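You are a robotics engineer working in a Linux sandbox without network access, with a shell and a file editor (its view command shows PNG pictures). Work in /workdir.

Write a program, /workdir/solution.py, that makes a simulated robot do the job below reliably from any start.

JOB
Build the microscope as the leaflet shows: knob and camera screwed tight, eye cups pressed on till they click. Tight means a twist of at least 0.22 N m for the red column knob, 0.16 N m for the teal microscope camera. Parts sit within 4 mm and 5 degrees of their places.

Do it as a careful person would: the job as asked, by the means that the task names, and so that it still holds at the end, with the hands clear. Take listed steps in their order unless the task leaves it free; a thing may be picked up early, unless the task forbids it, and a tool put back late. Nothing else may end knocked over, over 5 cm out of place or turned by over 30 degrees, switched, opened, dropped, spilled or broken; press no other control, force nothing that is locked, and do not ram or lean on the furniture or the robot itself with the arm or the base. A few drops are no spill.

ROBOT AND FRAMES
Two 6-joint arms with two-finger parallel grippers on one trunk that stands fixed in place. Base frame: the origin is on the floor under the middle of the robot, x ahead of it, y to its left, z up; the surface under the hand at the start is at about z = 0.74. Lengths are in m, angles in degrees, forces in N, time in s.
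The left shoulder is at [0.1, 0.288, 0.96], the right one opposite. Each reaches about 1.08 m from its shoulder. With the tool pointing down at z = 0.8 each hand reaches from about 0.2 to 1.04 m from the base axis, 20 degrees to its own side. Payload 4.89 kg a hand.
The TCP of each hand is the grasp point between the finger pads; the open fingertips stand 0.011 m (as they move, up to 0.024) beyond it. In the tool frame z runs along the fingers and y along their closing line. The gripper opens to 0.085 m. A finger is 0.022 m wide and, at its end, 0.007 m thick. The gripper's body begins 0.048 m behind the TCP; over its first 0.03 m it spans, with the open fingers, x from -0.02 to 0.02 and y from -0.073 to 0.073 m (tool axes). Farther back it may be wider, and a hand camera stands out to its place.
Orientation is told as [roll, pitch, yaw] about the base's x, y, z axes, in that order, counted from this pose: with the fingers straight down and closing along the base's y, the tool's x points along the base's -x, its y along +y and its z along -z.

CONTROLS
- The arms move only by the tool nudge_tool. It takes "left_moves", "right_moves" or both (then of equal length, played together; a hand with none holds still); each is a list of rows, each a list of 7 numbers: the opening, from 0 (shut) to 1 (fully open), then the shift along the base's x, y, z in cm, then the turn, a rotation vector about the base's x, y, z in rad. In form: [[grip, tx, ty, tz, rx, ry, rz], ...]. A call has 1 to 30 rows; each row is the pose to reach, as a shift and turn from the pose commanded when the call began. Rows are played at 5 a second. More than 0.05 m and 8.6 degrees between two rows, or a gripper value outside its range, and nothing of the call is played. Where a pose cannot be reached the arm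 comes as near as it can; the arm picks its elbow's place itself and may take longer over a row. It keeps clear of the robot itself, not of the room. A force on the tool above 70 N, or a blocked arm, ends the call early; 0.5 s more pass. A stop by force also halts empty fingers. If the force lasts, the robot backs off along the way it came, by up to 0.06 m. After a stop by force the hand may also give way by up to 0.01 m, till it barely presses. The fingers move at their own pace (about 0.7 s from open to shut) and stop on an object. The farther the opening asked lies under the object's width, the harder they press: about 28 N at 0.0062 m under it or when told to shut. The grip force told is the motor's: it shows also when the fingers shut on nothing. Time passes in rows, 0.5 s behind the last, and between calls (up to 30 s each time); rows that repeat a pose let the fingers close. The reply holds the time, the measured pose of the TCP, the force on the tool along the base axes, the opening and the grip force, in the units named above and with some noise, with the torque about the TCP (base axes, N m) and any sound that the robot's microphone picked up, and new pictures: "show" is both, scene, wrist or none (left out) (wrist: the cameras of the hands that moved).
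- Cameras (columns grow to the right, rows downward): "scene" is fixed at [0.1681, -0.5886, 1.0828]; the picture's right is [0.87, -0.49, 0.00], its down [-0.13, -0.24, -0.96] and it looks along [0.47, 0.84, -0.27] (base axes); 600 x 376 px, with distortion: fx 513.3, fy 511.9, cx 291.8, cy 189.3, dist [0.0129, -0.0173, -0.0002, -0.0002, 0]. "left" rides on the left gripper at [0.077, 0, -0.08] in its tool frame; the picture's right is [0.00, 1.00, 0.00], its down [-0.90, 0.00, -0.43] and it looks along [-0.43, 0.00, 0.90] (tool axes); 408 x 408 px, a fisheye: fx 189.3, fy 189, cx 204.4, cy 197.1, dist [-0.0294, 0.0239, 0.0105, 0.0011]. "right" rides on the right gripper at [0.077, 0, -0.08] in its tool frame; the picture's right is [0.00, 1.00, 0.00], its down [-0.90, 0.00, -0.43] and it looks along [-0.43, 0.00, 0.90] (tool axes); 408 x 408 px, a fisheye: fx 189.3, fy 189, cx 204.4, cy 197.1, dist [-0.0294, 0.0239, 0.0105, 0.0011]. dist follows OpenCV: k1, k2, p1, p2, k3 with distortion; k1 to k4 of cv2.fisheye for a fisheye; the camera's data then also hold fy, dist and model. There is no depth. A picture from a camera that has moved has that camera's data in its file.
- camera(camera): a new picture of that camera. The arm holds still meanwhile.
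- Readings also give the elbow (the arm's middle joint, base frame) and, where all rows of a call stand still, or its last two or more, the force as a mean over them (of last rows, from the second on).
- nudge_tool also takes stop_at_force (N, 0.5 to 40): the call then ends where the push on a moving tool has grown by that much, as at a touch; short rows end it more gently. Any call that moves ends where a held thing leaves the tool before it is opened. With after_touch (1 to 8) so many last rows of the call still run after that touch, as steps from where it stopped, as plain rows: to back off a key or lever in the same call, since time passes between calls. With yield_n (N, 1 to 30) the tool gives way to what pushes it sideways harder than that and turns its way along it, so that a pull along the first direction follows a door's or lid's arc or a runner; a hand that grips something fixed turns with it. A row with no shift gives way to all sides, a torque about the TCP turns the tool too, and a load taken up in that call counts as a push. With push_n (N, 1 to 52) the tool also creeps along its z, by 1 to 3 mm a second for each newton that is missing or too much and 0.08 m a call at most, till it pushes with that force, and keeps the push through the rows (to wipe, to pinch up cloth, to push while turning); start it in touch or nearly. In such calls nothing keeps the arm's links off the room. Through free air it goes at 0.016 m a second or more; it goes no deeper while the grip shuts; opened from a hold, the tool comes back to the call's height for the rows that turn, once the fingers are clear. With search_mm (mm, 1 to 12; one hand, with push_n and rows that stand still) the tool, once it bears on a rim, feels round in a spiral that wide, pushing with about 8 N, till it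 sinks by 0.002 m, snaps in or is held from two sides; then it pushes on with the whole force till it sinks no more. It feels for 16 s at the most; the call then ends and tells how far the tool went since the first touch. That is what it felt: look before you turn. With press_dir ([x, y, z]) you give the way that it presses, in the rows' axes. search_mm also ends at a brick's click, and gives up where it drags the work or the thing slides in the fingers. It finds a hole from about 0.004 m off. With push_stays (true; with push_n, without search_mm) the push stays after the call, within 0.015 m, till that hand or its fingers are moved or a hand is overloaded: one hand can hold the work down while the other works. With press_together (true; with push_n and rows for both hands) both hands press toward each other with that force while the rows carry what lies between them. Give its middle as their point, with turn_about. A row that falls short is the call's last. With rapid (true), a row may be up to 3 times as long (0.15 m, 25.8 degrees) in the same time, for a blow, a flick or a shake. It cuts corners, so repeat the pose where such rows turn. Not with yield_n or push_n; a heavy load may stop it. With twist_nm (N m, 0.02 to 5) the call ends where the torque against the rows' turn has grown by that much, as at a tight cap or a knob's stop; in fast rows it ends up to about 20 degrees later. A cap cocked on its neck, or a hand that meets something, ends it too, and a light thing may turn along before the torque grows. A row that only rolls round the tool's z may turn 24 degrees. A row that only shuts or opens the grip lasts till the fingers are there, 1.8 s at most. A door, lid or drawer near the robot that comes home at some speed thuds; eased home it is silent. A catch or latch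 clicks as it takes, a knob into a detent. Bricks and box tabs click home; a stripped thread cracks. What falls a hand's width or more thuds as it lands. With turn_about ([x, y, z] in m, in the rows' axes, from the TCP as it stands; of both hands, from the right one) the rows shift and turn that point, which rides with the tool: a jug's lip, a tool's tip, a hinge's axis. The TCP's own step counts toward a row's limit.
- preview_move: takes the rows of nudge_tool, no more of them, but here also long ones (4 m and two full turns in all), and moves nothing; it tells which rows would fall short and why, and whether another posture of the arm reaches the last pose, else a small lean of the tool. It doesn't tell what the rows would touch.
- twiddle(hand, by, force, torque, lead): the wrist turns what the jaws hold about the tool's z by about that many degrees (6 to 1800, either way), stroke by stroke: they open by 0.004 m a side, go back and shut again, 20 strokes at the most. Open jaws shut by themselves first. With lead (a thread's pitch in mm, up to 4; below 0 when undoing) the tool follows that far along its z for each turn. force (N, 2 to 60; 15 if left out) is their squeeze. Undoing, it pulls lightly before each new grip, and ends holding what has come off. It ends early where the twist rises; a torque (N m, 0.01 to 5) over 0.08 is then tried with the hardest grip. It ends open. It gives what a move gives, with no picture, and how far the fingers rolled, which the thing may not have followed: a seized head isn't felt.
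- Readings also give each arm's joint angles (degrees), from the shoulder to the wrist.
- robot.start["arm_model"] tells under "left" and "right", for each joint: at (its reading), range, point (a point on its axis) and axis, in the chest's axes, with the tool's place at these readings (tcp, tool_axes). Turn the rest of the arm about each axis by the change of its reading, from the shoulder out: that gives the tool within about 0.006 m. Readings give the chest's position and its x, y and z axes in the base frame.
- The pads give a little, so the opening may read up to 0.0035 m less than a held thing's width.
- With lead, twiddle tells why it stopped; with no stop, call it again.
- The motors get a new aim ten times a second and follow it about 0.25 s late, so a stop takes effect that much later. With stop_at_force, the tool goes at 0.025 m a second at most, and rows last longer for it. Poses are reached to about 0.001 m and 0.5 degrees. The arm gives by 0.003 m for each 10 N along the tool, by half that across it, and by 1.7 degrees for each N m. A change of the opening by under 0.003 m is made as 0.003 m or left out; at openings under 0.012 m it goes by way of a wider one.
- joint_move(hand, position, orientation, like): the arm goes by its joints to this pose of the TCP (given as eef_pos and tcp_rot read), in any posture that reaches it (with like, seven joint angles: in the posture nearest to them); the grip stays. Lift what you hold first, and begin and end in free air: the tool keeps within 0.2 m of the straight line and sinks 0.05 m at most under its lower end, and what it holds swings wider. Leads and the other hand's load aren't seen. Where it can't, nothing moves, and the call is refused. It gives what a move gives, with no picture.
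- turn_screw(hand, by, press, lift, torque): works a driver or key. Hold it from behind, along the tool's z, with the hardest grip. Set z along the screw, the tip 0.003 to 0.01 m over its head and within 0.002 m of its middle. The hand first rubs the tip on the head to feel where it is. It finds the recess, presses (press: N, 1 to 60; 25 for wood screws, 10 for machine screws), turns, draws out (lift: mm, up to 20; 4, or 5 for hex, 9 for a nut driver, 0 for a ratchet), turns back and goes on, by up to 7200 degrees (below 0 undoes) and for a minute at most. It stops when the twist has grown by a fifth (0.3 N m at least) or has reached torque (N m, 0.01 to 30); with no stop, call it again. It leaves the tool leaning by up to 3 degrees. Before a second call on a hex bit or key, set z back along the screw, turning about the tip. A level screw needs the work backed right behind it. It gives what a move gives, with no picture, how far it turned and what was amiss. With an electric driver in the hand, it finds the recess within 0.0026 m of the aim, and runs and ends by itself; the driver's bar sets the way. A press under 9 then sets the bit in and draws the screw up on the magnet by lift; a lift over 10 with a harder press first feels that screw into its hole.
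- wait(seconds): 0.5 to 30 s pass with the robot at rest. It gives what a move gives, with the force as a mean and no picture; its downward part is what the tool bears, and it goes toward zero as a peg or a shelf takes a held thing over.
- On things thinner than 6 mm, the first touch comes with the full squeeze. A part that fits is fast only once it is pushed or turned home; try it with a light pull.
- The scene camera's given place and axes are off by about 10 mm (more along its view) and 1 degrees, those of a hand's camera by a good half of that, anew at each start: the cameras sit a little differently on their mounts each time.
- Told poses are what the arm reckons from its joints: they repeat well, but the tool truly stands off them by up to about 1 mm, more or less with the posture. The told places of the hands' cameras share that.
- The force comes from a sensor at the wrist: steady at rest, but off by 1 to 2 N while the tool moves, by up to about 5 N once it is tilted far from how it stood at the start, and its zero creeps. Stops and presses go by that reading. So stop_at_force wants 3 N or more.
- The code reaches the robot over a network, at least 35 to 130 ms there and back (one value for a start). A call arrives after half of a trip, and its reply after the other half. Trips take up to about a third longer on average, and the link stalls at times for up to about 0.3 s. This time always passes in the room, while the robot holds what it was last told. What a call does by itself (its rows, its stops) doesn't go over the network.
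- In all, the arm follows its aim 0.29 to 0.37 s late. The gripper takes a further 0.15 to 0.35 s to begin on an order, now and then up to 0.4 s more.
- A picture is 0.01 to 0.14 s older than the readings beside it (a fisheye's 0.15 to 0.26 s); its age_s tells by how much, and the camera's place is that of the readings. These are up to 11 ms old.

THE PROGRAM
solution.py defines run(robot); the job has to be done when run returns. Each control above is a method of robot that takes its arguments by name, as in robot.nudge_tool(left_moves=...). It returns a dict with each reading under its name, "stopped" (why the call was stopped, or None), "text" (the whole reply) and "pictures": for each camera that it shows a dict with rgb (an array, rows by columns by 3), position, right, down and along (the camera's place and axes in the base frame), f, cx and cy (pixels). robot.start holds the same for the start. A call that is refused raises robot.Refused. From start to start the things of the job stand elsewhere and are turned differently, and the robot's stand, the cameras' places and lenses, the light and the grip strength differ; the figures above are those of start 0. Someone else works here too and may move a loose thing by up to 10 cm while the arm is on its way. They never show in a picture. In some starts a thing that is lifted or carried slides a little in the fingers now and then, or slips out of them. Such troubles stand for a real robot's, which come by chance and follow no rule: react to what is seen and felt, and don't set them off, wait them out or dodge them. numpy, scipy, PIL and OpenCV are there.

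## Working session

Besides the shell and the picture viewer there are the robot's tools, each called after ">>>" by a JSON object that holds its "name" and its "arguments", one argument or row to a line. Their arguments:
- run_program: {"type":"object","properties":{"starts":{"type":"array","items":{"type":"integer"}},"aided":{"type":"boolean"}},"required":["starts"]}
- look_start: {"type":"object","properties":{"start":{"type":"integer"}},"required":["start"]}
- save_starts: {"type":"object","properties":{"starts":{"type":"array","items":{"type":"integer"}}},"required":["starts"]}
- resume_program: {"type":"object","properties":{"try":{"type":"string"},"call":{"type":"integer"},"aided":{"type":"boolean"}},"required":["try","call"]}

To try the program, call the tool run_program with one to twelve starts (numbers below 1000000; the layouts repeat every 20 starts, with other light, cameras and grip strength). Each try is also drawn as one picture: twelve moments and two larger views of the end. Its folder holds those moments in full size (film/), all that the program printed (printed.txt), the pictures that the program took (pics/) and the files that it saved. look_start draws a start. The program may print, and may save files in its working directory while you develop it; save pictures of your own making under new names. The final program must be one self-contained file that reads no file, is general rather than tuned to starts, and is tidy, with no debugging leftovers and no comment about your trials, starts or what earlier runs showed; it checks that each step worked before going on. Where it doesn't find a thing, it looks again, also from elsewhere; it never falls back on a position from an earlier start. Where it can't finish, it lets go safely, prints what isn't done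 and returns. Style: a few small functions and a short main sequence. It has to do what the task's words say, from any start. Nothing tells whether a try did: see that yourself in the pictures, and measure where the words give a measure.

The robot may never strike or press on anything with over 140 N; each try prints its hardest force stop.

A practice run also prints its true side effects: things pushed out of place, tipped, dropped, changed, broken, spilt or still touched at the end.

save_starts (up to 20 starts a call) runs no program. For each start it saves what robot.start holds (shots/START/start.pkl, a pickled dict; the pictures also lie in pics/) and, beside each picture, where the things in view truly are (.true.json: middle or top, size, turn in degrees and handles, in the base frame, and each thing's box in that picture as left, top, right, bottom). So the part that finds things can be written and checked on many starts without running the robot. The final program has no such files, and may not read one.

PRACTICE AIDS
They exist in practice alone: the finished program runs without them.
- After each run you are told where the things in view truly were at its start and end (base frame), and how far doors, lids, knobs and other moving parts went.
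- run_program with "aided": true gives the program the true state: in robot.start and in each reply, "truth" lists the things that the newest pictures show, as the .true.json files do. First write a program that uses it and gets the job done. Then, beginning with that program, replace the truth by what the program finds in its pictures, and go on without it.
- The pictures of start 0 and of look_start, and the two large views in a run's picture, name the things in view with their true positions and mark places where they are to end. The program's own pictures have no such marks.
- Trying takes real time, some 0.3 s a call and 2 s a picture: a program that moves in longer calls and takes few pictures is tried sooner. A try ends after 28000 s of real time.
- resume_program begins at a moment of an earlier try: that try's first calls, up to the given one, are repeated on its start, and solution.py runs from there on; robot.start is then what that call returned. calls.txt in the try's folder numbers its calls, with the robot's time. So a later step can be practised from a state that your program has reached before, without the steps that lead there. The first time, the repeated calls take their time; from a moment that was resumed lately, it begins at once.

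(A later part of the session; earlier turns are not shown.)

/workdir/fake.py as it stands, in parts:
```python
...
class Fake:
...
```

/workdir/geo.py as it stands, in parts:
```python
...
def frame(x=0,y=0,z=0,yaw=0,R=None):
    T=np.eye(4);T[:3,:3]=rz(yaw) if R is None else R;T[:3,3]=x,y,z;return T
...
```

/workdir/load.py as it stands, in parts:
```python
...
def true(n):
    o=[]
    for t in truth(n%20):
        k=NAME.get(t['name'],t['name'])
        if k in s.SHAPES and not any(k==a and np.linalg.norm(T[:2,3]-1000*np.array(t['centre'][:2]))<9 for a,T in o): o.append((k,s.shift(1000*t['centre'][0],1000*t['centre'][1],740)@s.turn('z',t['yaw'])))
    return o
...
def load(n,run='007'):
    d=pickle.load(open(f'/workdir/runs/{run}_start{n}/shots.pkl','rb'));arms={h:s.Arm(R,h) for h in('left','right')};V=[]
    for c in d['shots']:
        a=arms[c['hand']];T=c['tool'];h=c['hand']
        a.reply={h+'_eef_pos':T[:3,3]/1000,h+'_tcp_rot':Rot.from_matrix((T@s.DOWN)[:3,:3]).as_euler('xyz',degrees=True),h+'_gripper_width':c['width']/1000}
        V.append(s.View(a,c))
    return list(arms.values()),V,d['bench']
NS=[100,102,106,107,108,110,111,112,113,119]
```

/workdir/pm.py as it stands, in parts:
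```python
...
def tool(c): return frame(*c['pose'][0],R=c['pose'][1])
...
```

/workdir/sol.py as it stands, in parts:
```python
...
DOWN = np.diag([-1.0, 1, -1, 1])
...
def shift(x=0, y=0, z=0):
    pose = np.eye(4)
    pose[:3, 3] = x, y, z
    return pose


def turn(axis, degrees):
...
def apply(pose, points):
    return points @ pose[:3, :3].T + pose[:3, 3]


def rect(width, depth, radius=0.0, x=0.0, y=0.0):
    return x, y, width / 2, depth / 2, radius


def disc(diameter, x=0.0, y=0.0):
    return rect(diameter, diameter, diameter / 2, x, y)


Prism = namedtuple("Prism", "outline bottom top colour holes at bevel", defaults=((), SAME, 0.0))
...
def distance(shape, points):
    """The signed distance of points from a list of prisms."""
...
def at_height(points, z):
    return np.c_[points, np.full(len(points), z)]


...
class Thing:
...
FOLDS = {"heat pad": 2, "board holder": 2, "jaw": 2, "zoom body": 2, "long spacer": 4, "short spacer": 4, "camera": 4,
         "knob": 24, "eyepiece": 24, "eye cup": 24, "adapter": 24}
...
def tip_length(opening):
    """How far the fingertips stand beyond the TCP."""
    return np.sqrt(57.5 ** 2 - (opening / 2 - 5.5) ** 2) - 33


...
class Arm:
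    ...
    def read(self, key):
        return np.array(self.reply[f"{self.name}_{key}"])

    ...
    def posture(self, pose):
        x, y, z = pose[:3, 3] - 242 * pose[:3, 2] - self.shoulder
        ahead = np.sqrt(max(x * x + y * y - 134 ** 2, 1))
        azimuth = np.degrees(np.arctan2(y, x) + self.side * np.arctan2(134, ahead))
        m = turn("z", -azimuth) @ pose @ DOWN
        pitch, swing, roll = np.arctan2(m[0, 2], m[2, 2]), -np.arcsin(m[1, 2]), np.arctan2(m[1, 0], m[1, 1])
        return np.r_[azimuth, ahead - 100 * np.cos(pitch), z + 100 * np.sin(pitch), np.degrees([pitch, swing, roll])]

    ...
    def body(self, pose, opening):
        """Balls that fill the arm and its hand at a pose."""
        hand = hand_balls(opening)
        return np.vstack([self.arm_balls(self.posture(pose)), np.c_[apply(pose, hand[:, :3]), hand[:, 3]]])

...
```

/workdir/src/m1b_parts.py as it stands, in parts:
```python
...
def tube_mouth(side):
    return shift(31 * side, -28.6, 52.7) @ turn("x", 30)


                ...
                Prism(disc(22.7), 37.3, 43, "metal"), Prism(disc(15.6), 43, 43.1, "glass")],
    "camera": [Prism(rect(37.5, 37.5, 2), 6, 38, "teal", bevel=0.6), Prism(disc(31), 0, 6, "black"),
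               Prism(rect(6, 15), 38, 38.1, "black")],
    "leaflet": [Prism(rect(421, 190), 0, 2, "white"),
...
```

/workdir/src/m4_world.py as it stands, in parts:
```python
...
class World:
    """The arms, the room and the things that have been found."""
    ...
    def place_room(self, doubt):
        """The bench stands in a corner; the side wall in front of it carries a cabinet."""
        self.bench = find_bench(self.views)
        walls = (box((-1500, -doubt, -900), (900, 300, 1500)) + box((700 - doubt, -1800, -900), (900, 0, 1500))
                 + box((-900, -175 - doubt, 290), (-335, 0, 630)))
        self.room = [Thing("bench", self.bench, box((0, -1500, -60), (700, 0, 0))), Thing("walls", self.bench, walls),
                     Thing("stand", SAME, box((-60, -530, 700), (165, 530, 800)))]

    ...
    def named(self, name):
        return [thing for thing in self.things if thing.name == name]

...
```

```bash
cd /workdir/src; python3 - <<'EOF'
s=open('m1b_parts.py').read()
s=s.replace('''Prism(disc(31), 0, 6, "black"),
               Prism(rect(6, 15), 38, 38.1, "black")],''','''Prism(disc(31), 0, 6, "black")],''')
open('m1b_parts.py','w').write(s)
EOF
cat > m5_plan.py <<'EOF'


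# ---------------------------------------------------------------- choosing grasps

# Where the pads go (x, y and their lowest z), the turns of the closing line from the part's y, the width, a handicap.
Grip = namedtuple("Grip", "x y low yaws width cost", defaults=(0,))
GRIPS = {
    "heat pad": [Grip(x, 0, 1.5, [0], 50, abs(x) / 20) for x in (0, -20, 20)],
    "board holder": [Grip(0, 0, 2, [0], 50)],
    "jaw": [Grip(0, 0, 13.2, [90], 15.7), Grip(0, 0, 13.5, [0], 40, 0.5)],
    "long spacer": [Grip(0, 0, 20, [0], 36)],
    "short spacer": [Grip(0, 0, 5, [0], 36)],
    "ring light": [Grip(0, y, 1.5, [90, 270], 28.2, abs(y - 18) / 10) for y in (10, 18, 26)]
    + [Grip(0, 63, 8, [90, 270], 40, 3)],
    "focus arm": [Grip(0, 56, 26, [90, 270], 44), Grip(0, 26, 22, [90, 270], 72.6, 1)],
    "knob": [Grip(0, 0, 3, [0], 33.6)],
    "zoom body": [Grip(0, 0, 50, [0], 56), Grip(0, 0, 44, [90], 69.5, 1)],
    "head": [Grip(0, 22, 7, [90, 270], 56), Grip(0, 23.3, 32, range(0, 360, 30), 30, 3)],
    "eyepiece": [Grip(0, 0, 23, [0], 30)],
    "eye cup": [Grip(0, 0, 2, [0], 34)],
    "adapter": [Grip(0, 0, 23, [0], 30.3)],
    "camera": [Grip(0, 0, 23, [0], 37.8)],
}
TILTS = (0, 10, -10, 20, -20, 30, -30, 40, -40, 50, -50)
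BACK, AJAR, LIFT = 65, 12, 40
Grasp = namedtuple("Grasp", "cost tool width")
Plan = namedtuple("Plan", "cost arm grasp source target")
NO_PLAN = Plan(np.inf, None, None, None, None)


def cheapest(*options):
    return min(options, key=lambda option: option[0])


def grasps(name, tilts):
    """The tool's poses in a part's frame."""
    for grip, tilt in itertools.product(GRIPS[name], tilts):
        height = grip.low + 11 * abs(np.sin(np.radians(tilt))) + 6 * np.cos(np.radians(tilt))
        lean = turn("y", tilt) @ DOWN @ shift(z=6 - tip_length(grip.width))
        for yaw in grip.yaws:
            yield Grasp(grip.cost + abs(tilt) / 10, shift(grip.x, grip.y, height) @ turn("z", yaw) @ lean, grip.width)


def strain(arm, pose, grasp, lift):
    """How awkward it is to hold a part at a pose, lift it and draw back from it; infinite if out of reach."""
    tools = pose @ grasp.tool, pose @ shift(z=lift) @ grasp.tool, pose @ grasp.tool @ shift(z=-BACK)
    postures = np.array([arm.posture(tool) for tool in tools])
    if not all(map(arm.reaches, postures)):
        return np.inf
    return max(0, np.hypot(*postures[:, 1:3].T).max() - 780) / 15 + (np.abs(postures[:, 5]).max() / 150) ** 2


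def tightness(world, arm, part, pose, grasp, lift):
    """How tight it is for the hand to come, grip and lift there; infinite if it would touch something."""
    ajar = np.vstack([arm.body(pose @ grasp.tool @ shift(z=-z), min(85, grasp.width + AJAR))
                      for z in np.linspace(0, BACK, 4)])
    balls = np.vstack([ajar] + [arm.body(pose @ shift(z=z) @ grasp.tool, grasp.width) for z in np.linspace(0, lift, 4)])
    if (distance(part.shape, apply(inv(pose), ajar[:, :3])) - ajar[:, 3]).min() < 1.5 or world.gap(balls, [part]) < 0.8:
        return np.inf
    balls[balls[:, 3] < 8, :3] += 8 * pose[:3, 2]
    gap = world.gap(balls, [part])
    return max(0, 10 - gap) ** 2 / 20 if gap > 2.5 else np.inf


def stance(world, arm, part, pose, grasp, lift):
    """The cost and the pose of the turn of a symmetric part that suits the arm best."""
    turned = [pose @ turn("z", yaw) for yaw in range(0, 360, 360 // FOLDS.get(part.name, 1))]
    best = np.inf, None
    for cost, option in sorted(((strain(arm, option, grasp, lift), option) for option in turned), key=lambda o: o[0]):
        if cost < best[0] - 0.1:
            best = cheapest(best, (cost + tightness(world, arm, part, option, grasp, lift), option))
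    return best


def plan_move(world, arm, part, source, target, lift=LIFT, tilts=TILTS):
    """The best way for an arm to take a part from one pose to another."""
    best = NO_PLAN
    for grasp in sorted(grasps(part.name, tilts), key=lambda grasp: grasp.cost):
        first, start = stance(world, arm, part, source, grasp, LIFT) if grasp.cost < best.cost else (np.inf, None)
        if grasp.cost + first < best.cost:
            second, end = stance(world, arm, part, target, grasp, lift)
            best = cheapest(best, Plan(grasp.cost + first + second, arm, grasp, start, end))
    return best


def free_spots(world, part):
    """Poses on the bench with room round them for the part, the roomiest first."""
    spots = []
    for x, y in itertools.product(range(70, 400, 30), range(-780, -100, 30)):
        for yaw in range(0, 360 // FOLDS.get(part.name, 1), 45):
            pose = world.bench @ shift(x, y) @ turn("z", yaw)
            points = apply(pose, part.points[::3])
            gap = world.gap(at_height(points, 0), [part, world.room[0]]) if True else 0
            if gap > 18 and apply(inv(world.bench), points)[:, 0].min() > 25:
                spots.append((norm(pose[:3, 3] - part.pose[:3, 3]) / 100 - gap, pose))
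    return [pose for _, pose in sorted(spots, key=lambda spot: spot[0])]


def plan_ferry(world, part, target, lift, tilts):
    """The best way for either arm to bring a part to a spot from where the builder can fit it."""
    best, tries = NO_PLAN, 0
    carriers = [arm for arm in world.arms if any(stance(world, arm, part, part.pose, grasp, LIFT)[0] < np.inf
                                                 for grasp in grasps(part.name, TILTS))]
    for spot in free_spots(world, part) if carriers else ():
        if min(strain(world.builder, spot @ turn("z", yaw), grasp, LIFT) for yaw in (0, 90, 180, 270)
               for grasp in grasps(part.name, [0])) > 2:
            continue
        carry = cheapest(*(plan_move(world, arm, part, part.pose, spot) for arm in carriers))
        if carry.cost < best.cost:
            onward = plan_move(world, world.builder, part, spot, target, lift, tilts)
            best = cheapest(best, carry._replace(cost=carry.cost + onward.cost))
        tries += best.cost < np.inf
        if tries > 12:
            break
    return best
EOF
cd /workdir; sh build.sh sol.py m1_geo.py m1b_parts.py m2_view.py m2b_fit.py m2c_find.py m3_arm.py m4_world.py m5_plan.py; cat > t_plan.py <<'EOF'
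from load import *
from sol import *
import fake,time,sys
def targets(B):
    arm=B@shift(0,15,116);zoom=arm@shift(0,-50,-15);head=zoom@shift(0,-5.3,74.3);E=[head@tube_mouth(k)@shift(z=-20) for k in(1,-1)];ad=head@shift(0,23.3,31.5)
    return [('heat pad',B@shift(0,-35,18),17),('board holder',B@shift(0,-35,26),9),('jaw',B@shift(28,-35,26),12),('jaw',B@shift(-28,-35,26),12),('long spacer',B@shift(0,75,48),152),('ring light',B@shift(0,12,88),112),('focus arm',arm,84),('short spacer',B@shift(0,75,166),34),('knob',B@shift(0,75,188),12),('zoom body',zoom,33),('head',head,10),('eyepiece',E[0],20),('eyepiece',E[1],20),('eye cup',E[0]@shift(z=39.5),9),('eye cup',E[1]@shift(z=39.5),9),('adapter',ad,20),('camera',ad@shift(z=37.3),6)]
LEAF={10:(543,-460,-92),11:(516,-400,-89),12:(549,-502,-88),13:(540,-406,-91),19:(528,-358,-81),0:(534,-478,-88),2:(555,-508,-91),6:(555,-424,-91),7:(546,-448,-91),8:(540,-421,-93)}
def mk(n):
    w=World(fake.Fake(n))
    if n+100 in NS:
        arms,V,B=load(n+100);M=pickle.load(open('mounts2.pkl','rb'))
        for a in arms:a.mount,a.offset=M[n+100,a.name]
        w.views=V
    w.place_room(0);x,y,a=LEAF.get(n,(550,-430,-90))
    w.things=[Thing(k,P) for k,P in true(n)]+[Thing('leaflet',w.bench@shift(x,y)@turn('z',a)),Thing('power supply',w.bench@shift(398,-956)@turn('z',-90))]
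    B=w.named('base')[0].pose;w.builder=min(w.arms,key=lambda a:norm(a.shoulder-B[:3,3]));return w,B
def tilt(g):return int(round(np.degrees(np.arctan2(g.tool[2,0],-g.tool[2,2]))))
if __name__=='__main__':
  for n in map(int,sys.argv[1:]):
    w,B=mk(n);done=[];out=[];t=time.time()
    for k,T,d in targets(B):
        c=[p for p in w.named(k) if p not in done]
        if not c:continue
        p=c[0];tl=(0,) if k in('knob','camera') else TILTS
        pl=plan_move(w,w.builder,p,p.pose,T,d+12,tl);o=k[:5]
        if pl.arm:o+=f' {pl.cost:.1f}/{tilt(pl.grasp)}/{pl.grasp.width:.0f}'
        if pl.cost>6:
            f=plan_ferry(w,p,T,d+12,tl);o+=f' F{f.arm.name[0]}{f.cost:.1f}/{tilt(f.grasp)}' if f.arm else ' ####'
        out.append(o);p.pose=T;done.append(p)
    print(n,w.builder.name,' | '.join(out),round(time.time()-t),flush=True)
EOF
export OMP_NUM_THREADS=1 OPENBLAS_NUM_THREADS=1; timeout 550 python3 t_plan.py 0 2 6 7 8 > a.txt & timeout 550 python3 t_plan.py 10 11 12 13 19; wait; cat a.txt
```

```text
10 left heat  0.5/0/50 | board 0.3/0/50 | jaw 0.6/0/16 | jaw 0.1/0/16 | long  5.1/-40/36 | ring  #### | focus 1.0/0/44 | short 0.9/0/36 | knob 0.0/0/34 | zoom  0.3/0/56 | head 2.8/10/56 | eyepi 0.0/0/30 | eyepi 0.0/0/30 | eye c 1.0/0/34 | adapt 0.0/0/30 5
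11 left heat  0.9/0/50 | board 0.7/0/50 | jaw 0.0/0/16 | jaw 0.3/0/16 | long  5.1/-40/36 | ring  1.9/-10/28 | focus 0.1/0/44 | short 1.0/0/36 | knob 0.0/0/34 | zoom  0.6/0/56 | head 0.2/0/56 | eyepi 0.0/0/30 | eyepi 2.0/20/30 | eye c 1.7/10/34 | adapt 0.0/0/30 4
12 right heat  2.3/10/50 | board 0.1/0/50 | jaw 0.7/0/40 | jaw 2.5/-10/16 | long  5.8/-40/36 | ring  Fr12.6/-20 | focus 0.9/0/44 | short 1.0/0/36 | knob 0.0/0/34 | zoom  0.3/0/56 | head 1.1/0/56 | eyepi 2.4/-20/30 | eyepi 2.0/-20/30 | eye c 3.6/-30/34 | adapt 0.0/0/30 24
13 left heat  0.3/0/50 | board 2.2/20/50 | jaw 1.3/10/16 | jaw 0.8/0/40 | long  5.9/50/36 | ring  Fl2.3/0 | focus 1.3/0/44 | short 1.1/0/36 | knob 0.0/0/34 | zoom  0.4/0/56 | head 0.1/0/56 | eyepi 0.0/0/30 | eyepi 0.0/0/30 | eye c 1.1/0/34 | adapt 0.1/0/30 29
19 left heat  #### | board 0.6/0/50 | jaw 0.3/0/16 | jaw 0.3/0/16 | long  5.1/-40/36 | ring  1.1/-10/28 | focus 0.0/0/44 | short 1.0/0/36 | knob 0.0/0/34 | zoom  0.7/0/56 | head 1.1/0/56 | eyepi 2.0/-20/30 | eyepi 0.0/0/30 | eye c 2.8/10/34 | adapt 0.0/0/30 4
0 left heat  3.6/20/50 | board 0.4/0/50 | jaw 4.9/40/40 | jaw 0.0/0/16 | long  5.4/-40/36 | ring  3.1/-30/28 | focus 0.0/0/44 | short 1.0/0/36 | knob 0.0/0/34 | zoom  0.6/0/56 | head 2.8/20/56 | eyepi 0.0/0/30 | eyepi 0.0/0/30 | eye c 1.0/0/34 | adapt 0.0/0/30 5
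2 left heat  0.5/0/50 | board 0.4/0/50 | jaw 1.2/-10/16 | jaw 2.9/-20/16 | long  5.0/-40/36 | ring  Fl2.5/10 | focus 0.0/0/44 | short 1.1/0/36 | knob Fr0.2/0 | zoom  0.4/0/56 | head 5.6/30/56 | eyepi 0.0/0/30 | eyepi 0.0/0/30 | eye c 1.0/0/34 | adapt 1.0/10/30 113
6 left heat  1.6/0/50 | board 0.3/0/50 | jaw 2.0/-10/40 | jaw 0.2/0/16 | long  4.9/-40/36 | ring  Fl2.5/0 | focus 1.2/0/44 | short 1.1/0/36 | knob 0.0/0/34 | zoom  0.6/0/56 | head 1.1/-10/56 | eyepi 0.0/0/30 | eyepi 0.0/0/30 | eye c 1.0/0/34 | adapt 0.0/0/30 49
7 left heat  0.6/0/50 | board 0.6/0/50 | jaw 0.1/0/16 | jaw 1.0/-10/16 | long  5.1/-40/36 | ring  Fl2.4/10 | focus 0.0/0/44 | short 0.9/0/36 | knob 0.0/0/34 | zoom  0.5/0/56 | head Fl10.5/-50 | eyepi 0.0/0/30 | eyepi 0.0/0/30 | eye c 1.0/0/34 | adapt 1.0/-10/30 67
8 left heat  0.6/0/50 | board #### | jaw 0.4/0/16 | jaw 1.9/10/40 | long  4.9/-40/36 | ring  4.3/-30/28 | focus 0.0/0/44 | short 1.0/0/36 | knob Fr0.2/0 | zoom  0.3/0/56 | head Fr7.6/-30 | eyepi 0.0/0/30 | eyepi 0.0/0/30 | eye c 1.0/0/34 | adapt 0.0/0/30 18
```

```bash
cd /workdir && ls && cat build.sh && wc -l src/*.py && cat src/m1_geo.py src/m1b_parts.py
```

```text
M.npy
a.txt
ba.py
bench0.py
build.sh
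cal.json
cal2.py
fake.py
fit3.py
fit4.py
g.py
geo.py
leaf.py
lib0.py
load.py
mounts.pkl
mounts2.pkl
ortho.py
pics
pm.json
pm.py
runs
shots
sol.py
solution.py
src
start0
t1.py
t2.py
t3.py
t_adj.py
t_col.py
t_dbg.py
t_find.py
t_obs.py
t_plan.py
tr.py
v
vw.py
wall.py
cd /workdir/src; out=$1; shift; cat "$@" > /workdir/$out
   22 src/d_common.py
   20 src/d_room.py
   51 src/d_survey.py
  108 src/m1_geo.py
   50 src/m1b_parts.py
   73 src/m2_view.py
  152 src/m2b_fit.py
  137 src/m2c_find.py
  112 src/m3_arm.py
  135 src/m4_world.py
  115 src/m5_plan.py
  975 total
"""Build the microscope of the leaflet. Lengths are in mm, angles in degrees, poses are 4 x 4 matrices."""
import functools
import itertools
from collections import namedtuple

import cv2
import numpy as np
from numpy.linalg import inv, norm
from scipy.optimize import least_squares
from scipy.spatial.transform import Rotation

TABLE = 740.0
SAME = np.eye(4)
DOWN = np.diag([-1.0, 1, -1, 1])


class Trouble(Exception):
    """A step did not work out."""


# ---------------------------------------------------------------- poses and solids

def shift(x=0, y=0, z=0):
    pose = np.eye(4)
    pose[:3, 3] = x, y, z
    return pose


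def turn(axis, degrees):
    i, j = {"x": (1, 2), "y": (2, 0), "z": (0, 1)}[axis]
    pose = np.eye(4)
    pose[i, i] = pose[j, j] = np.cos(np.radians(degrees))
    pose[j, i] = np.sin(np.radians(degrees))
    pose[i, j] = -pose[j, i]
    return pose


def motion(six):
    """The pose of a shift and a rotation vector."""
    pose = shift(*six[:3])
    pose[:3, :3] = Rotation.from_rotvec(six[3:], degrees=True).as_matrix()
    return pose


def difference(start, end):
    """The shift and the rotation vector from one pose to another, in the base's axes."""
    rotation = Rotation.from_matrix(end[:3, :3] @ start[:3, :3].T)
    return np.r_[end[:3, 3] - start[:3, 3], rotation.as_rotvec(degrees=True)]


def apply(pose, points):
    return points @ pose[:3, :3].T + pose[:3, 3]


def rect(width, depth, radius=0.0, x=0.0, y=0.0):
    return x, y, width / 2, depth / 2, radius


def disc(diameter, x=0.0, y=0.0):
    return rect(diameter, diameter, diameter / 2, x, y)


Prism = namedtuple("Prism", "outline bottom top colour holes at bevel", defaults=((), SAME, 0.0))


def outline_distance(outline, points):
    x, y, a, b, r = outline
    u, v = np.abs(points[..., 0] - x) - a + r, np.abs(points[..., 1] - y) - b + r
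    return np.hypot(np.maximum(u, 0), np.maximum(v, 0)) + np.minimum(np.maximum(u, v), 0) - r


def distance(shape, points):
    """The signed distance of points from a list of prisms."""
    nearest = np.inf
    for prism in shape:
        local = apply(inv(prism.at), points)
        side = outline_distance(prism.outline, local)
        for hole in prism.holes:
            side = np.maximum(side, -outline_distance(hole, local))
        end = np.maximum(prism.bottom - local[..., 2], local[..., 2] - prism.top)
        outside = np.hypot(np.maximum(side, 0), np.maximum(end, 0))
        nearest = np.minimum(nearest, outside + np.minimum(np.maximum(side, end), 0))
    return nearest


def rim(outline, step):
    """Points round an outline, and their outward normals."""
    x, y, a, b, r = outline
    points, normals = [], []
    for normal in np.array([[1.0, 0], [0, 1], [-1, 0], [0, -1]]):
        tangent = np.array([-normal[1], normal[0]])
        half = abs(tangent @ [a, b]) - r
        along = spread(-half, half, step)
        points.append(normal * [a, b] + np.outer(along, tangent))
        normals.append(np.tile(normal, (len(along), 1)))
        arc = spread(0, r * np.pi / 2, step) / max(r, 1e-9)
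        normals.append(np.outer(np.cos(arc), normal) + np.outer(np.sin(arc), tangent))
        points.append((normal + tangent) * [a - r, b - r] + r * normals[-1])
    return np.vstack(points) + [x, y], np.vstack(normals)


def spread(low, high, step):
    count = int((high - low) / step + 0.5)
    return low + (np.arange(count) + 0.5) / max(count, 1) * (high - low)


def at_height(points, z):
    return np.c_[points, np.full(len(points), z)]


# ---------------------------------------------------------------- the parts, each with z = 0 at its foot

def pair(make):
    return [make(1), make(-1)]


def side_knobs(diameter, y, z, inner, outer):
    return pair(lambda s: Prism(disc(diameter), inner, outer, "black", at=shift(0, y, z) @ turn("y", 90 * s), bevel=0.5))


def tube_mouth(side):
    return shift(31 * side, -28.6, 52.7) @ turn("x", 30)


SHAPES = {
    "base": [Prism(rect(170.2, 220.2, 14.7), 0, 18, "grey", bevel=1), Prism(rect(49.5, 49.5, 2, 0, 75), 18, 48, "grey"),
             Prism(rect(24.6, 24.6, 0.5, 0, 75), 48, 187.6, "metal"), Prism(disc(5.7, 0, 75), 187.6, 200, "metal"),
             *pair(lambda s: Prism(disc(5.4, 50 * s, -35), 18, 35, "metal"))],
    "heat pad": [Prism(rect(119.7, 49.9, 3.5), 0, 8, "white", pair(lambda s: disc(6.2, 50 * s)))],
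    "board holder": [Prism(rect(119.4, 49.7, 3), 0, 11.8, "blue",
                           pair(lambda s: disc(6.4, 50 * s)) + pair(lambda s: rect(16.7, 40.8, 0, 28 * s)))],
    "jaw": [Prism(rect(15.5, 39.7), 0, 19, "beige"), Prism(rect(9.9, 39.7), 19, 24.8, "beige")],
    "long spacer": [Prism(rect(35.8, 35.8, 3), 0, 40, "black", [rect(25.7, 25.7)])],
    "short spacer": [Prism(rect(35.8, 35.8, 3), 0, 22, "black", [rect(25.7, 25.7)])],
    "ring light": [Prism(rect(39.6, 39.6, 3, 0, 63), 0, 27.8, "black", [rect(25.4, 25.4, 0, 0, 63)]),
                   Prism(disc(72, 0, -47), 0, 11.3, "black", [disc(46.2, 0, -47)]),
                   Prism(rect(28.2, 64, 0, 0, 17), 0, 9, "black"), Prism(disc(8, 0, 14.7), 9, 9.1, "red")],
    "focus arm": [Prism(rect(55.8, 164, 4), 0, 18, "white", [rect(44.7, 48.7, 0, 0, -50), rect(25.5, 25.5, 0, 0, 60)]),
                  Prism(rect(44, 73.8, 4, 0, 45), 18, 50, "white", [rect(25.5, 25.5, 0, 0, 60)]),
                  *side_knobs(28.6, 26, 34, 22, 36.3)],
    "knob": [Prism(disc(33.5), 0, 16.5, "red", bevel=0.5)],
    "zoom body": [Prism(rect(52, 56, 3), 33, 74.3, "white", bevel=0.7), Prism(rect(35.8, 39.7), 74.3, 84, "metal"),
                  Prism(rect(43.6, 47.6), 14.3, 33, "black"), Prism(disc(36.3), 0, 14.3, "black"),
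                  *side_knobs(24.6, 0, 54.3, 26, 34.6), *pair(lambda s: Prism(disc(14, 9 * s), 84, 84.1, "glass"))],
    "head": [Prism(rect(55.7, 63.9, 3, 0, 7.2), 0, 28.5, "white"),
             Prism(disc(29.6, 0, 23.3), 28.5, 52, "black", [disc(25, 0, 23.3)]),
             *pair(lambda s: Prism(disc(29.6), -23.7, 0, "black", [disc(25)], tube_mouth(s))),
             *pair(lambda s: Prism(disc(34), -36, -23.7, "white", (), tube_mouth(s)))],
    "eyepiece": [Prism(disc(22.4), 0, 20, "metal"), Prism(disc(29.7), 20, 39.5, "black"),
                 Prism(disc(25.8), 39.5, 48.5, "black"), Prism(disc(18), 48.5, 48.6, "glass")],
    "eye cup": [Prism(disc(33.8), 0, 14.8, "black", [disc(27.4)])],
    "adapter": [Prism(disc(22.5), 0, 20.5, "metal"), Prism(disc(30.3), 20.5, 37.3, "metal"),
                Prism(disc(22.7), 37.3, 43, "metal"), Prism(disc(15.6), 43, 43.1, "glass")],
    "camera": [Prism(rect(37.5, 37.5, 2), 6, 38, "teal", bevel=0.6), Prism(disc(31), 0, 6, "black")],
    "leaflet": [Prism(rect(421, 190), 0, 2, "white"),
                Prism(rect(421, 2), 0, 335, "white", at=shift(0, -94) @ turn("x", -28.6))],
    "power supply": [Prism(rect(106, 180, 3), 0, 138, "slate")],
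}
```

```bash
cd /workdir && cat src/m2_view.py src/m2b_fit.py
```

```text
# ---------------------------------------------------------------- pictures

class View:
    """A picture of a hand's fisheye camera; its place follows the arm's calibration."""

    def __init__(self, arm, picture):
        self.arm, self.lens, self.rgb = arm, picture, picture["rgb"]
        self.tool, self.width = shift(*-arm.offset) @ arm.pose, arm.width
        self.told = shift(*(1000 * np.array(picture["position"])))
        self.told[:3, :3] = np.c_[picture["right"], picture["down"], picture["along"]]
        self.smooth = cv2.GaussianBlur(self.rgb.astype(np.float32), (0, 0), 0.6) + 1

    @property
    def pose(self):
        return shift(*self.arm.offset) @ self.told @ motion(self.arm.mount)

    def bend(self, angle):
        return angle * np.polyval([*self.lens["dist"][::-1], 1], angle * angle)

    def project(self, points):
        local = apply(inv(self.pose), points)
        radius = np.hypot(local[..., 0], local[..., 1]) + 1e-9
        flat = local[..., :2] * (self.bend(np.arctan2(radius, local[..., 2])) / radius)[..., None]
        return flat * [self.lens["f"], self.lens["fy"]] + [self.lens["cx"], self.lens["cy"]]

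    def rays(self, pixels):
        """Directions of pixels, in the camera's axes."""
        flat = (pixels - [self.lens["cx"], self.lens["cy"]]) / [self.lens["f"], self.lens["fy"]]
        radius, angles = norm(flat, axis=-1, keepdims=True) + 1e-9, np.linspace(0, 1.6, 2000)
        angle = np.interp(radius, self.bend(angles), angles)
        return np.concatenate([flat / radius * np.sin(angle), np.cos(angle)], -1)

    def open_area(self):
        """The pixels that show neither the lens's rim nor the hand itself."""
        rays = self.rays(np.indices(self.rgb.shape[1::-1]).T).astype(np.float32)
        hand = hand_balls(self.width)
        centres = apply(inv(self.told @ motion(self.arm.mount)) @ self.tool, hand[:, :3])
        area = (rays[..., 2] > 0.46) & (rays[..., 1] < 0.75)
        for centre, radius in zip(centres, hand[:, 3] + 1.5):
            if norm(centre) > radius + 35:
                area &= rays @ centre.astype(np.float32) < np.sqrt(centre @ centre - radius ** 2)
        return area


def sample(image, pixels, how=cv2.INTER_LINEAR):
    return cv2.remap(image, pixels.astype(np.float32), None, how)


def calibrate(arm, views):
    """Find how the camera sits on the hand, from the features that its pictures share."""
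    sift, features, matches = cv2.SIFT_create(1500, contrastThreshold=0.02, enable_precise_upscale=True), [], []
    for view in views:
        grey = cv2.cvtColor(view.rgb, cv2.COLOR_RGB2GRAY)
        points, codes = sift.detectAndCompute(grey, cv2.erode(view.open_area.astype(np.uint8), np.ones((9, 9))))
        features.append((view, view.rays(np.array([point.pt for point in points])), codes))
    for (one, rays1, codes1), (two, rays2, codes2) in itertools.combinations(features, 2):
        best = [a for a, b in cv2.BFMatcher().knnMatch(codes1, codes2, k=2) if a.distance < 0.7 * b.distance]
        matches.append((one, rays1[[m.queryIdx for m in best]], two, rays2[[m.trainIdx for m in best]]))

    def errors(mount):
        arm.mount, gaps = mount, [mount / [8, 8, 12, 0.6, 0.6, 0.6] / 3]
        for one, rays1, two, rays2 in matches:
            a, b, line = rays1 @ one.pose[:3, :3].T, rays2 @ two.pose[:3, :3].T, two.pose[:3, 3] - one.pose[:3, 3]
            scale = np.hypot(norm(np.cross(a, line), axis=1), norm(np.cross(b, line), axis=1))
            gaps.append(one.lens["f"] * (np.cross(a, b) @ line) / scale)
        return np.concatenate(gaps)

    for scale in (3, 1, 0.4):
        arm.mount = least_squares(errors, arm.mount, loss="cauchy", f_scale=scale).x
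    return errors(arm.mount)


# ---------------------------------------------------------------- fitting shapes to edges

class Thing:
    def __init__(self, name, pose, shape=None):
        self.name, self.pose, self.shape = name, pose, shape or SHAPES[name]
        self.points = np.vstack([apply(p.at, at_height(rim(p.outline, 8)[0], z))
                                 for p in self.shape for z in (p.bottom, (p.bottom + p.top) / 2, p.top)])
        self.radius = norm(self.points, axis=1).max()


def edges(shape, eye, step):
    """Points and directions of a shape's rims, and of its contours as seen from the eye."""
    points, tangents = [], []
    for prism in shape:
        local, found = apply(inv(prism.at), eye), []
        for outline, bevel in [(prism.outline, prism.bevel)] + [(hole, 0) for hole in prism.holes]:
            ring, normals = rim(outline, step)
            for z in {prism.bottom + bevel, prism.top - bevel}:
                found.append((at_height(ring - bevel * normals, z), at_height(normals @ [[0, 1], [-1, 0]], 0)))
        x, y, a, b, r = prism.outline
        heights = spread(prism.bottom, prism.top, step)
        for corner, side in itertools.product(np.array([[1, 1], [1, -1], [-1, 1], [-1, -1]]), (1, -1)):
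            centre = corner * [a - r, b - r] + [x, y]
            sight = local[:2] - centre
            angle = np.arctan2(sight[1], sight[0]) + side * np.arccos(min(1, r / norm(sight)))
            normal = np.array([np.cos(angle), np.sin(angle)])
            if (normal * corner > 0).all() and norm(sight) > r:
                found.append((np.c_[np.tile(centre + r * normal, (len(heights), 1)), heights],
                              np.tile([0, 0, 1.0], (len(heights), 1))))
        points += [apply(prism.at, p) for p, _ in found]
        tangents += [t @ prism.at[:3, :3].T for _, t in found]
    return np.vstack(points), np.vstack(tangents)


def crossing(outline, eye, rays, grow):
    """Where rays enter and leave an outline."""
    x, y, a, b, r = outline
    angles = np.arange(24) * np.pi / 12
    normals = np.c_[np.cos(angles), np.sin(angles)]
    speed = rays[:, :2] @ normals.T + 1e-12
    at = (np.abs(normals) @ [a - r, b - r] + r + grow + normals @ ([x, y] - eye[:2])) / speed
    return np.where(speed < 0, at, -np.inf).max(1), np.where(speed > 0, at, np.inf).min(1)


def hidden(thing, eye, points, grow):
    """Which points lie behind a thing that is grown by so much."""
    covered = np.zeros(len(points), bool)
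    sights, centre = points - eye, thing.pose[:3, 3] - eye
    near = np.flatnonzero(norm(np.cross(sights, centre), axis=1) < (thing.radius + 5) * norm(sights, axis=1))
    for prism in thing.shape if len(near) else ():
        back, more = inv(thing.pose @ prism.at), grow - prism.bevel
        origin, rays = apply(back, eye), sights[near] @ back[:3, :3].T + 1e-12
        ends = (np.array([[prism.bottom - more], [prism.top + more]]) - origin[2]) / rays[:, 2]
        enter, leave = crossing(prism.outline, origin, rays, more)
        enter, leave = np.maximum(enter, ends.min(0)).clip(0), np.minimum(leave, ends.max(0)).clip(None, 1)
        hit = (enter < leave) & (prism.top - prism.bottom + 2 * more > 0)
        for hole in prism.holes:
            first, last = crossing(hole, origin, rays, -more)
            hit &= (first > enter) | (last < leave)
        covered[near] |= hit
    return covered


def seek(image, pixels, normals, reach):
    """The offset and the strength of the edge next to each pixel, along its normal."""
    steps = np.arange(-reach - 1, reach + 1.1, 0.5)
    lines = pixels[:, None] + normals[:, None] * steps[:, None]
    profile = sum(sample(image, lines + k * (normals @ [[0, 1], [-1, 0]])[:, None], cv2.INTER_CUBIC) for k in (-1, 0, 1))
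    slope = norm(profile[:, 2:] - profile[:, :-2], axis=2) / 3
    before, middle, after, steps = slope[:, :-2], slope[:, 1:-1], slope[:, 2:], steps[2:-2]
    merit = middle * (middle >= before) * (middle > after) * np.exp(-(steps / reach) ** 2)
    best = np.arange(len(pixels)), merit.argmax(1)
    bend = np.minimum(before - 2 * middle + after, -1e-6)[best]
    found = merit[best] > 0
    return found * (steps[best[1]] + 0.25 * (before - after)[best] / bend), found * middle[best]


Marks = namedtuple("Marks", "view thing points pixels normals weights")


def measure(view, thing, others, reach):
    """Pair the visible edges of a thing with edges in a picture."""
    eye = view.pose[:3, 3]
    grain = norm(eye - thing.pose[:3, 3]) / view.lens["f"]
    points, tangents = edges(thing.shape, apply(inv(thing.pose), eye), max(1.5, 2.5 * grain))
    places = apply(thing.pose, points)
    seen = sample(view.open_area.astype(np.uint8), view.project(places)[None], cv2.INTER_NEAREST)[0] > 0
    for other in others:
        seen[seen] = ~hidden(other, eye, places[seen], -0.4 if other is thing else 1.0)
    if seen.sum() < 8:
        return None
    pixels = view.project(places[seen])
    normals = (view.project(apply(thing.pose, points + 0.1 * tangents)[seen]) - pixels) @ [[0, 1], [-1, 0]]
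    normals /= norm(normals, axis=1, keepdims=True) + 1e-9
    offsets, strengths = seek(view.smooth, pixels, normals, reach)
    return Marks(view, thing, points[seen], pixels + normals * offsets[:, None], normals, ((strengths - 3) / 12).clip(0, 1))


def misfit(marks):
    return ((marks.view.project(apply(marks.thing.pose, marks.points)) - marks.pixels) * marks.normals).sum(1)


def fit(pairs, others, assign, spreads, reaches):
    """Adjust the numbers that assign() takes till the things match their views; tell the share of edges that do."""
    values, spreads = np.zeros(len(spreads)), np.array(spreads, float)
    for reach in reaches:
        assign(values)
        marks = list(filter(None, (measure(view, thing, others, reach) for view, thing in pairs)))
        if not marks:
            return 0.0
        weights, slopes = np.concatenate([m.weights for m in marks]), []
        for nudge in np.vstack([np.diag(spreads) * 1e-3, 0 * spreads]):
            assign(values + nudge)
            slopes.append(np.concatenate([misfit(m) for m in marks]))
        errors, step = slopes.pop(), np.zeros(len(values))
        slopes = (np.array(slopes) - errors) * 1e3
        for _ in range(8):
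            trusted = slopes * weights / (1 + ((errors + step @ slopes) / (reach / 4)) ** 2) ** 2
            step = -np.linalg.solve(trusted @ slopes.T + np.eye(len(values)), trusted @ errors + values / spreads)
        values += step * spreads
    assign(values)
    return np.mean(weights * (np.abs(errors + step @ slopes) < 0.8))


FLAT = (10, 10, 0, 0, 0, 10)


def locate(thing, views, others, spreads=FLAT, reaches=(5, 3, 2, 1.5), about=None):
    """Fit a thing's pose. The spreads tell how far it may shift and turn in the axes of about, or in its own."""
    about = thing.pose if about is None else about
    free, relative = np.flatnonzero(spreads), inv(about) @ thing.pose

    def assign(values):
        thing.pose = about @ motion(values @ np.eye(6)[free]) @ relative

    return fit([(view, thing) for view in views], {thing, *others}, assign, np.array(spreads)[free], reaches)


def adjust(arm, views, things, others, reaches, sideways=0.01):
    """Fit the arm's calibration together with the places of things that stand on the bench."""
    mount, offset, poses = arm.mount, arm.offset, [thing.pose for thing in things]

    def assign(values):
        arm.mount, arm.offset = mount + values[:6], offset + values[6:9]
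        for thing, pose, (x, y, yaw) in zip(things, poses, values[9:].reshape(-1, 3)):
            thing.pose = pose @ shift(x, y) @ turn("z", yaw)

    pairs = [(view, thing) for view in views for thing in others
             if thing.name in SHAPES and norm(view.pose[:3, 3] - thing.pose[:3, 3]) < 520]
    return fit(pairs, others, assign, [2, 2, 3, 0.2, 0.2, 0.2, sideways, sideways, 3] + [5] * 3 * len(things), reaches)
```

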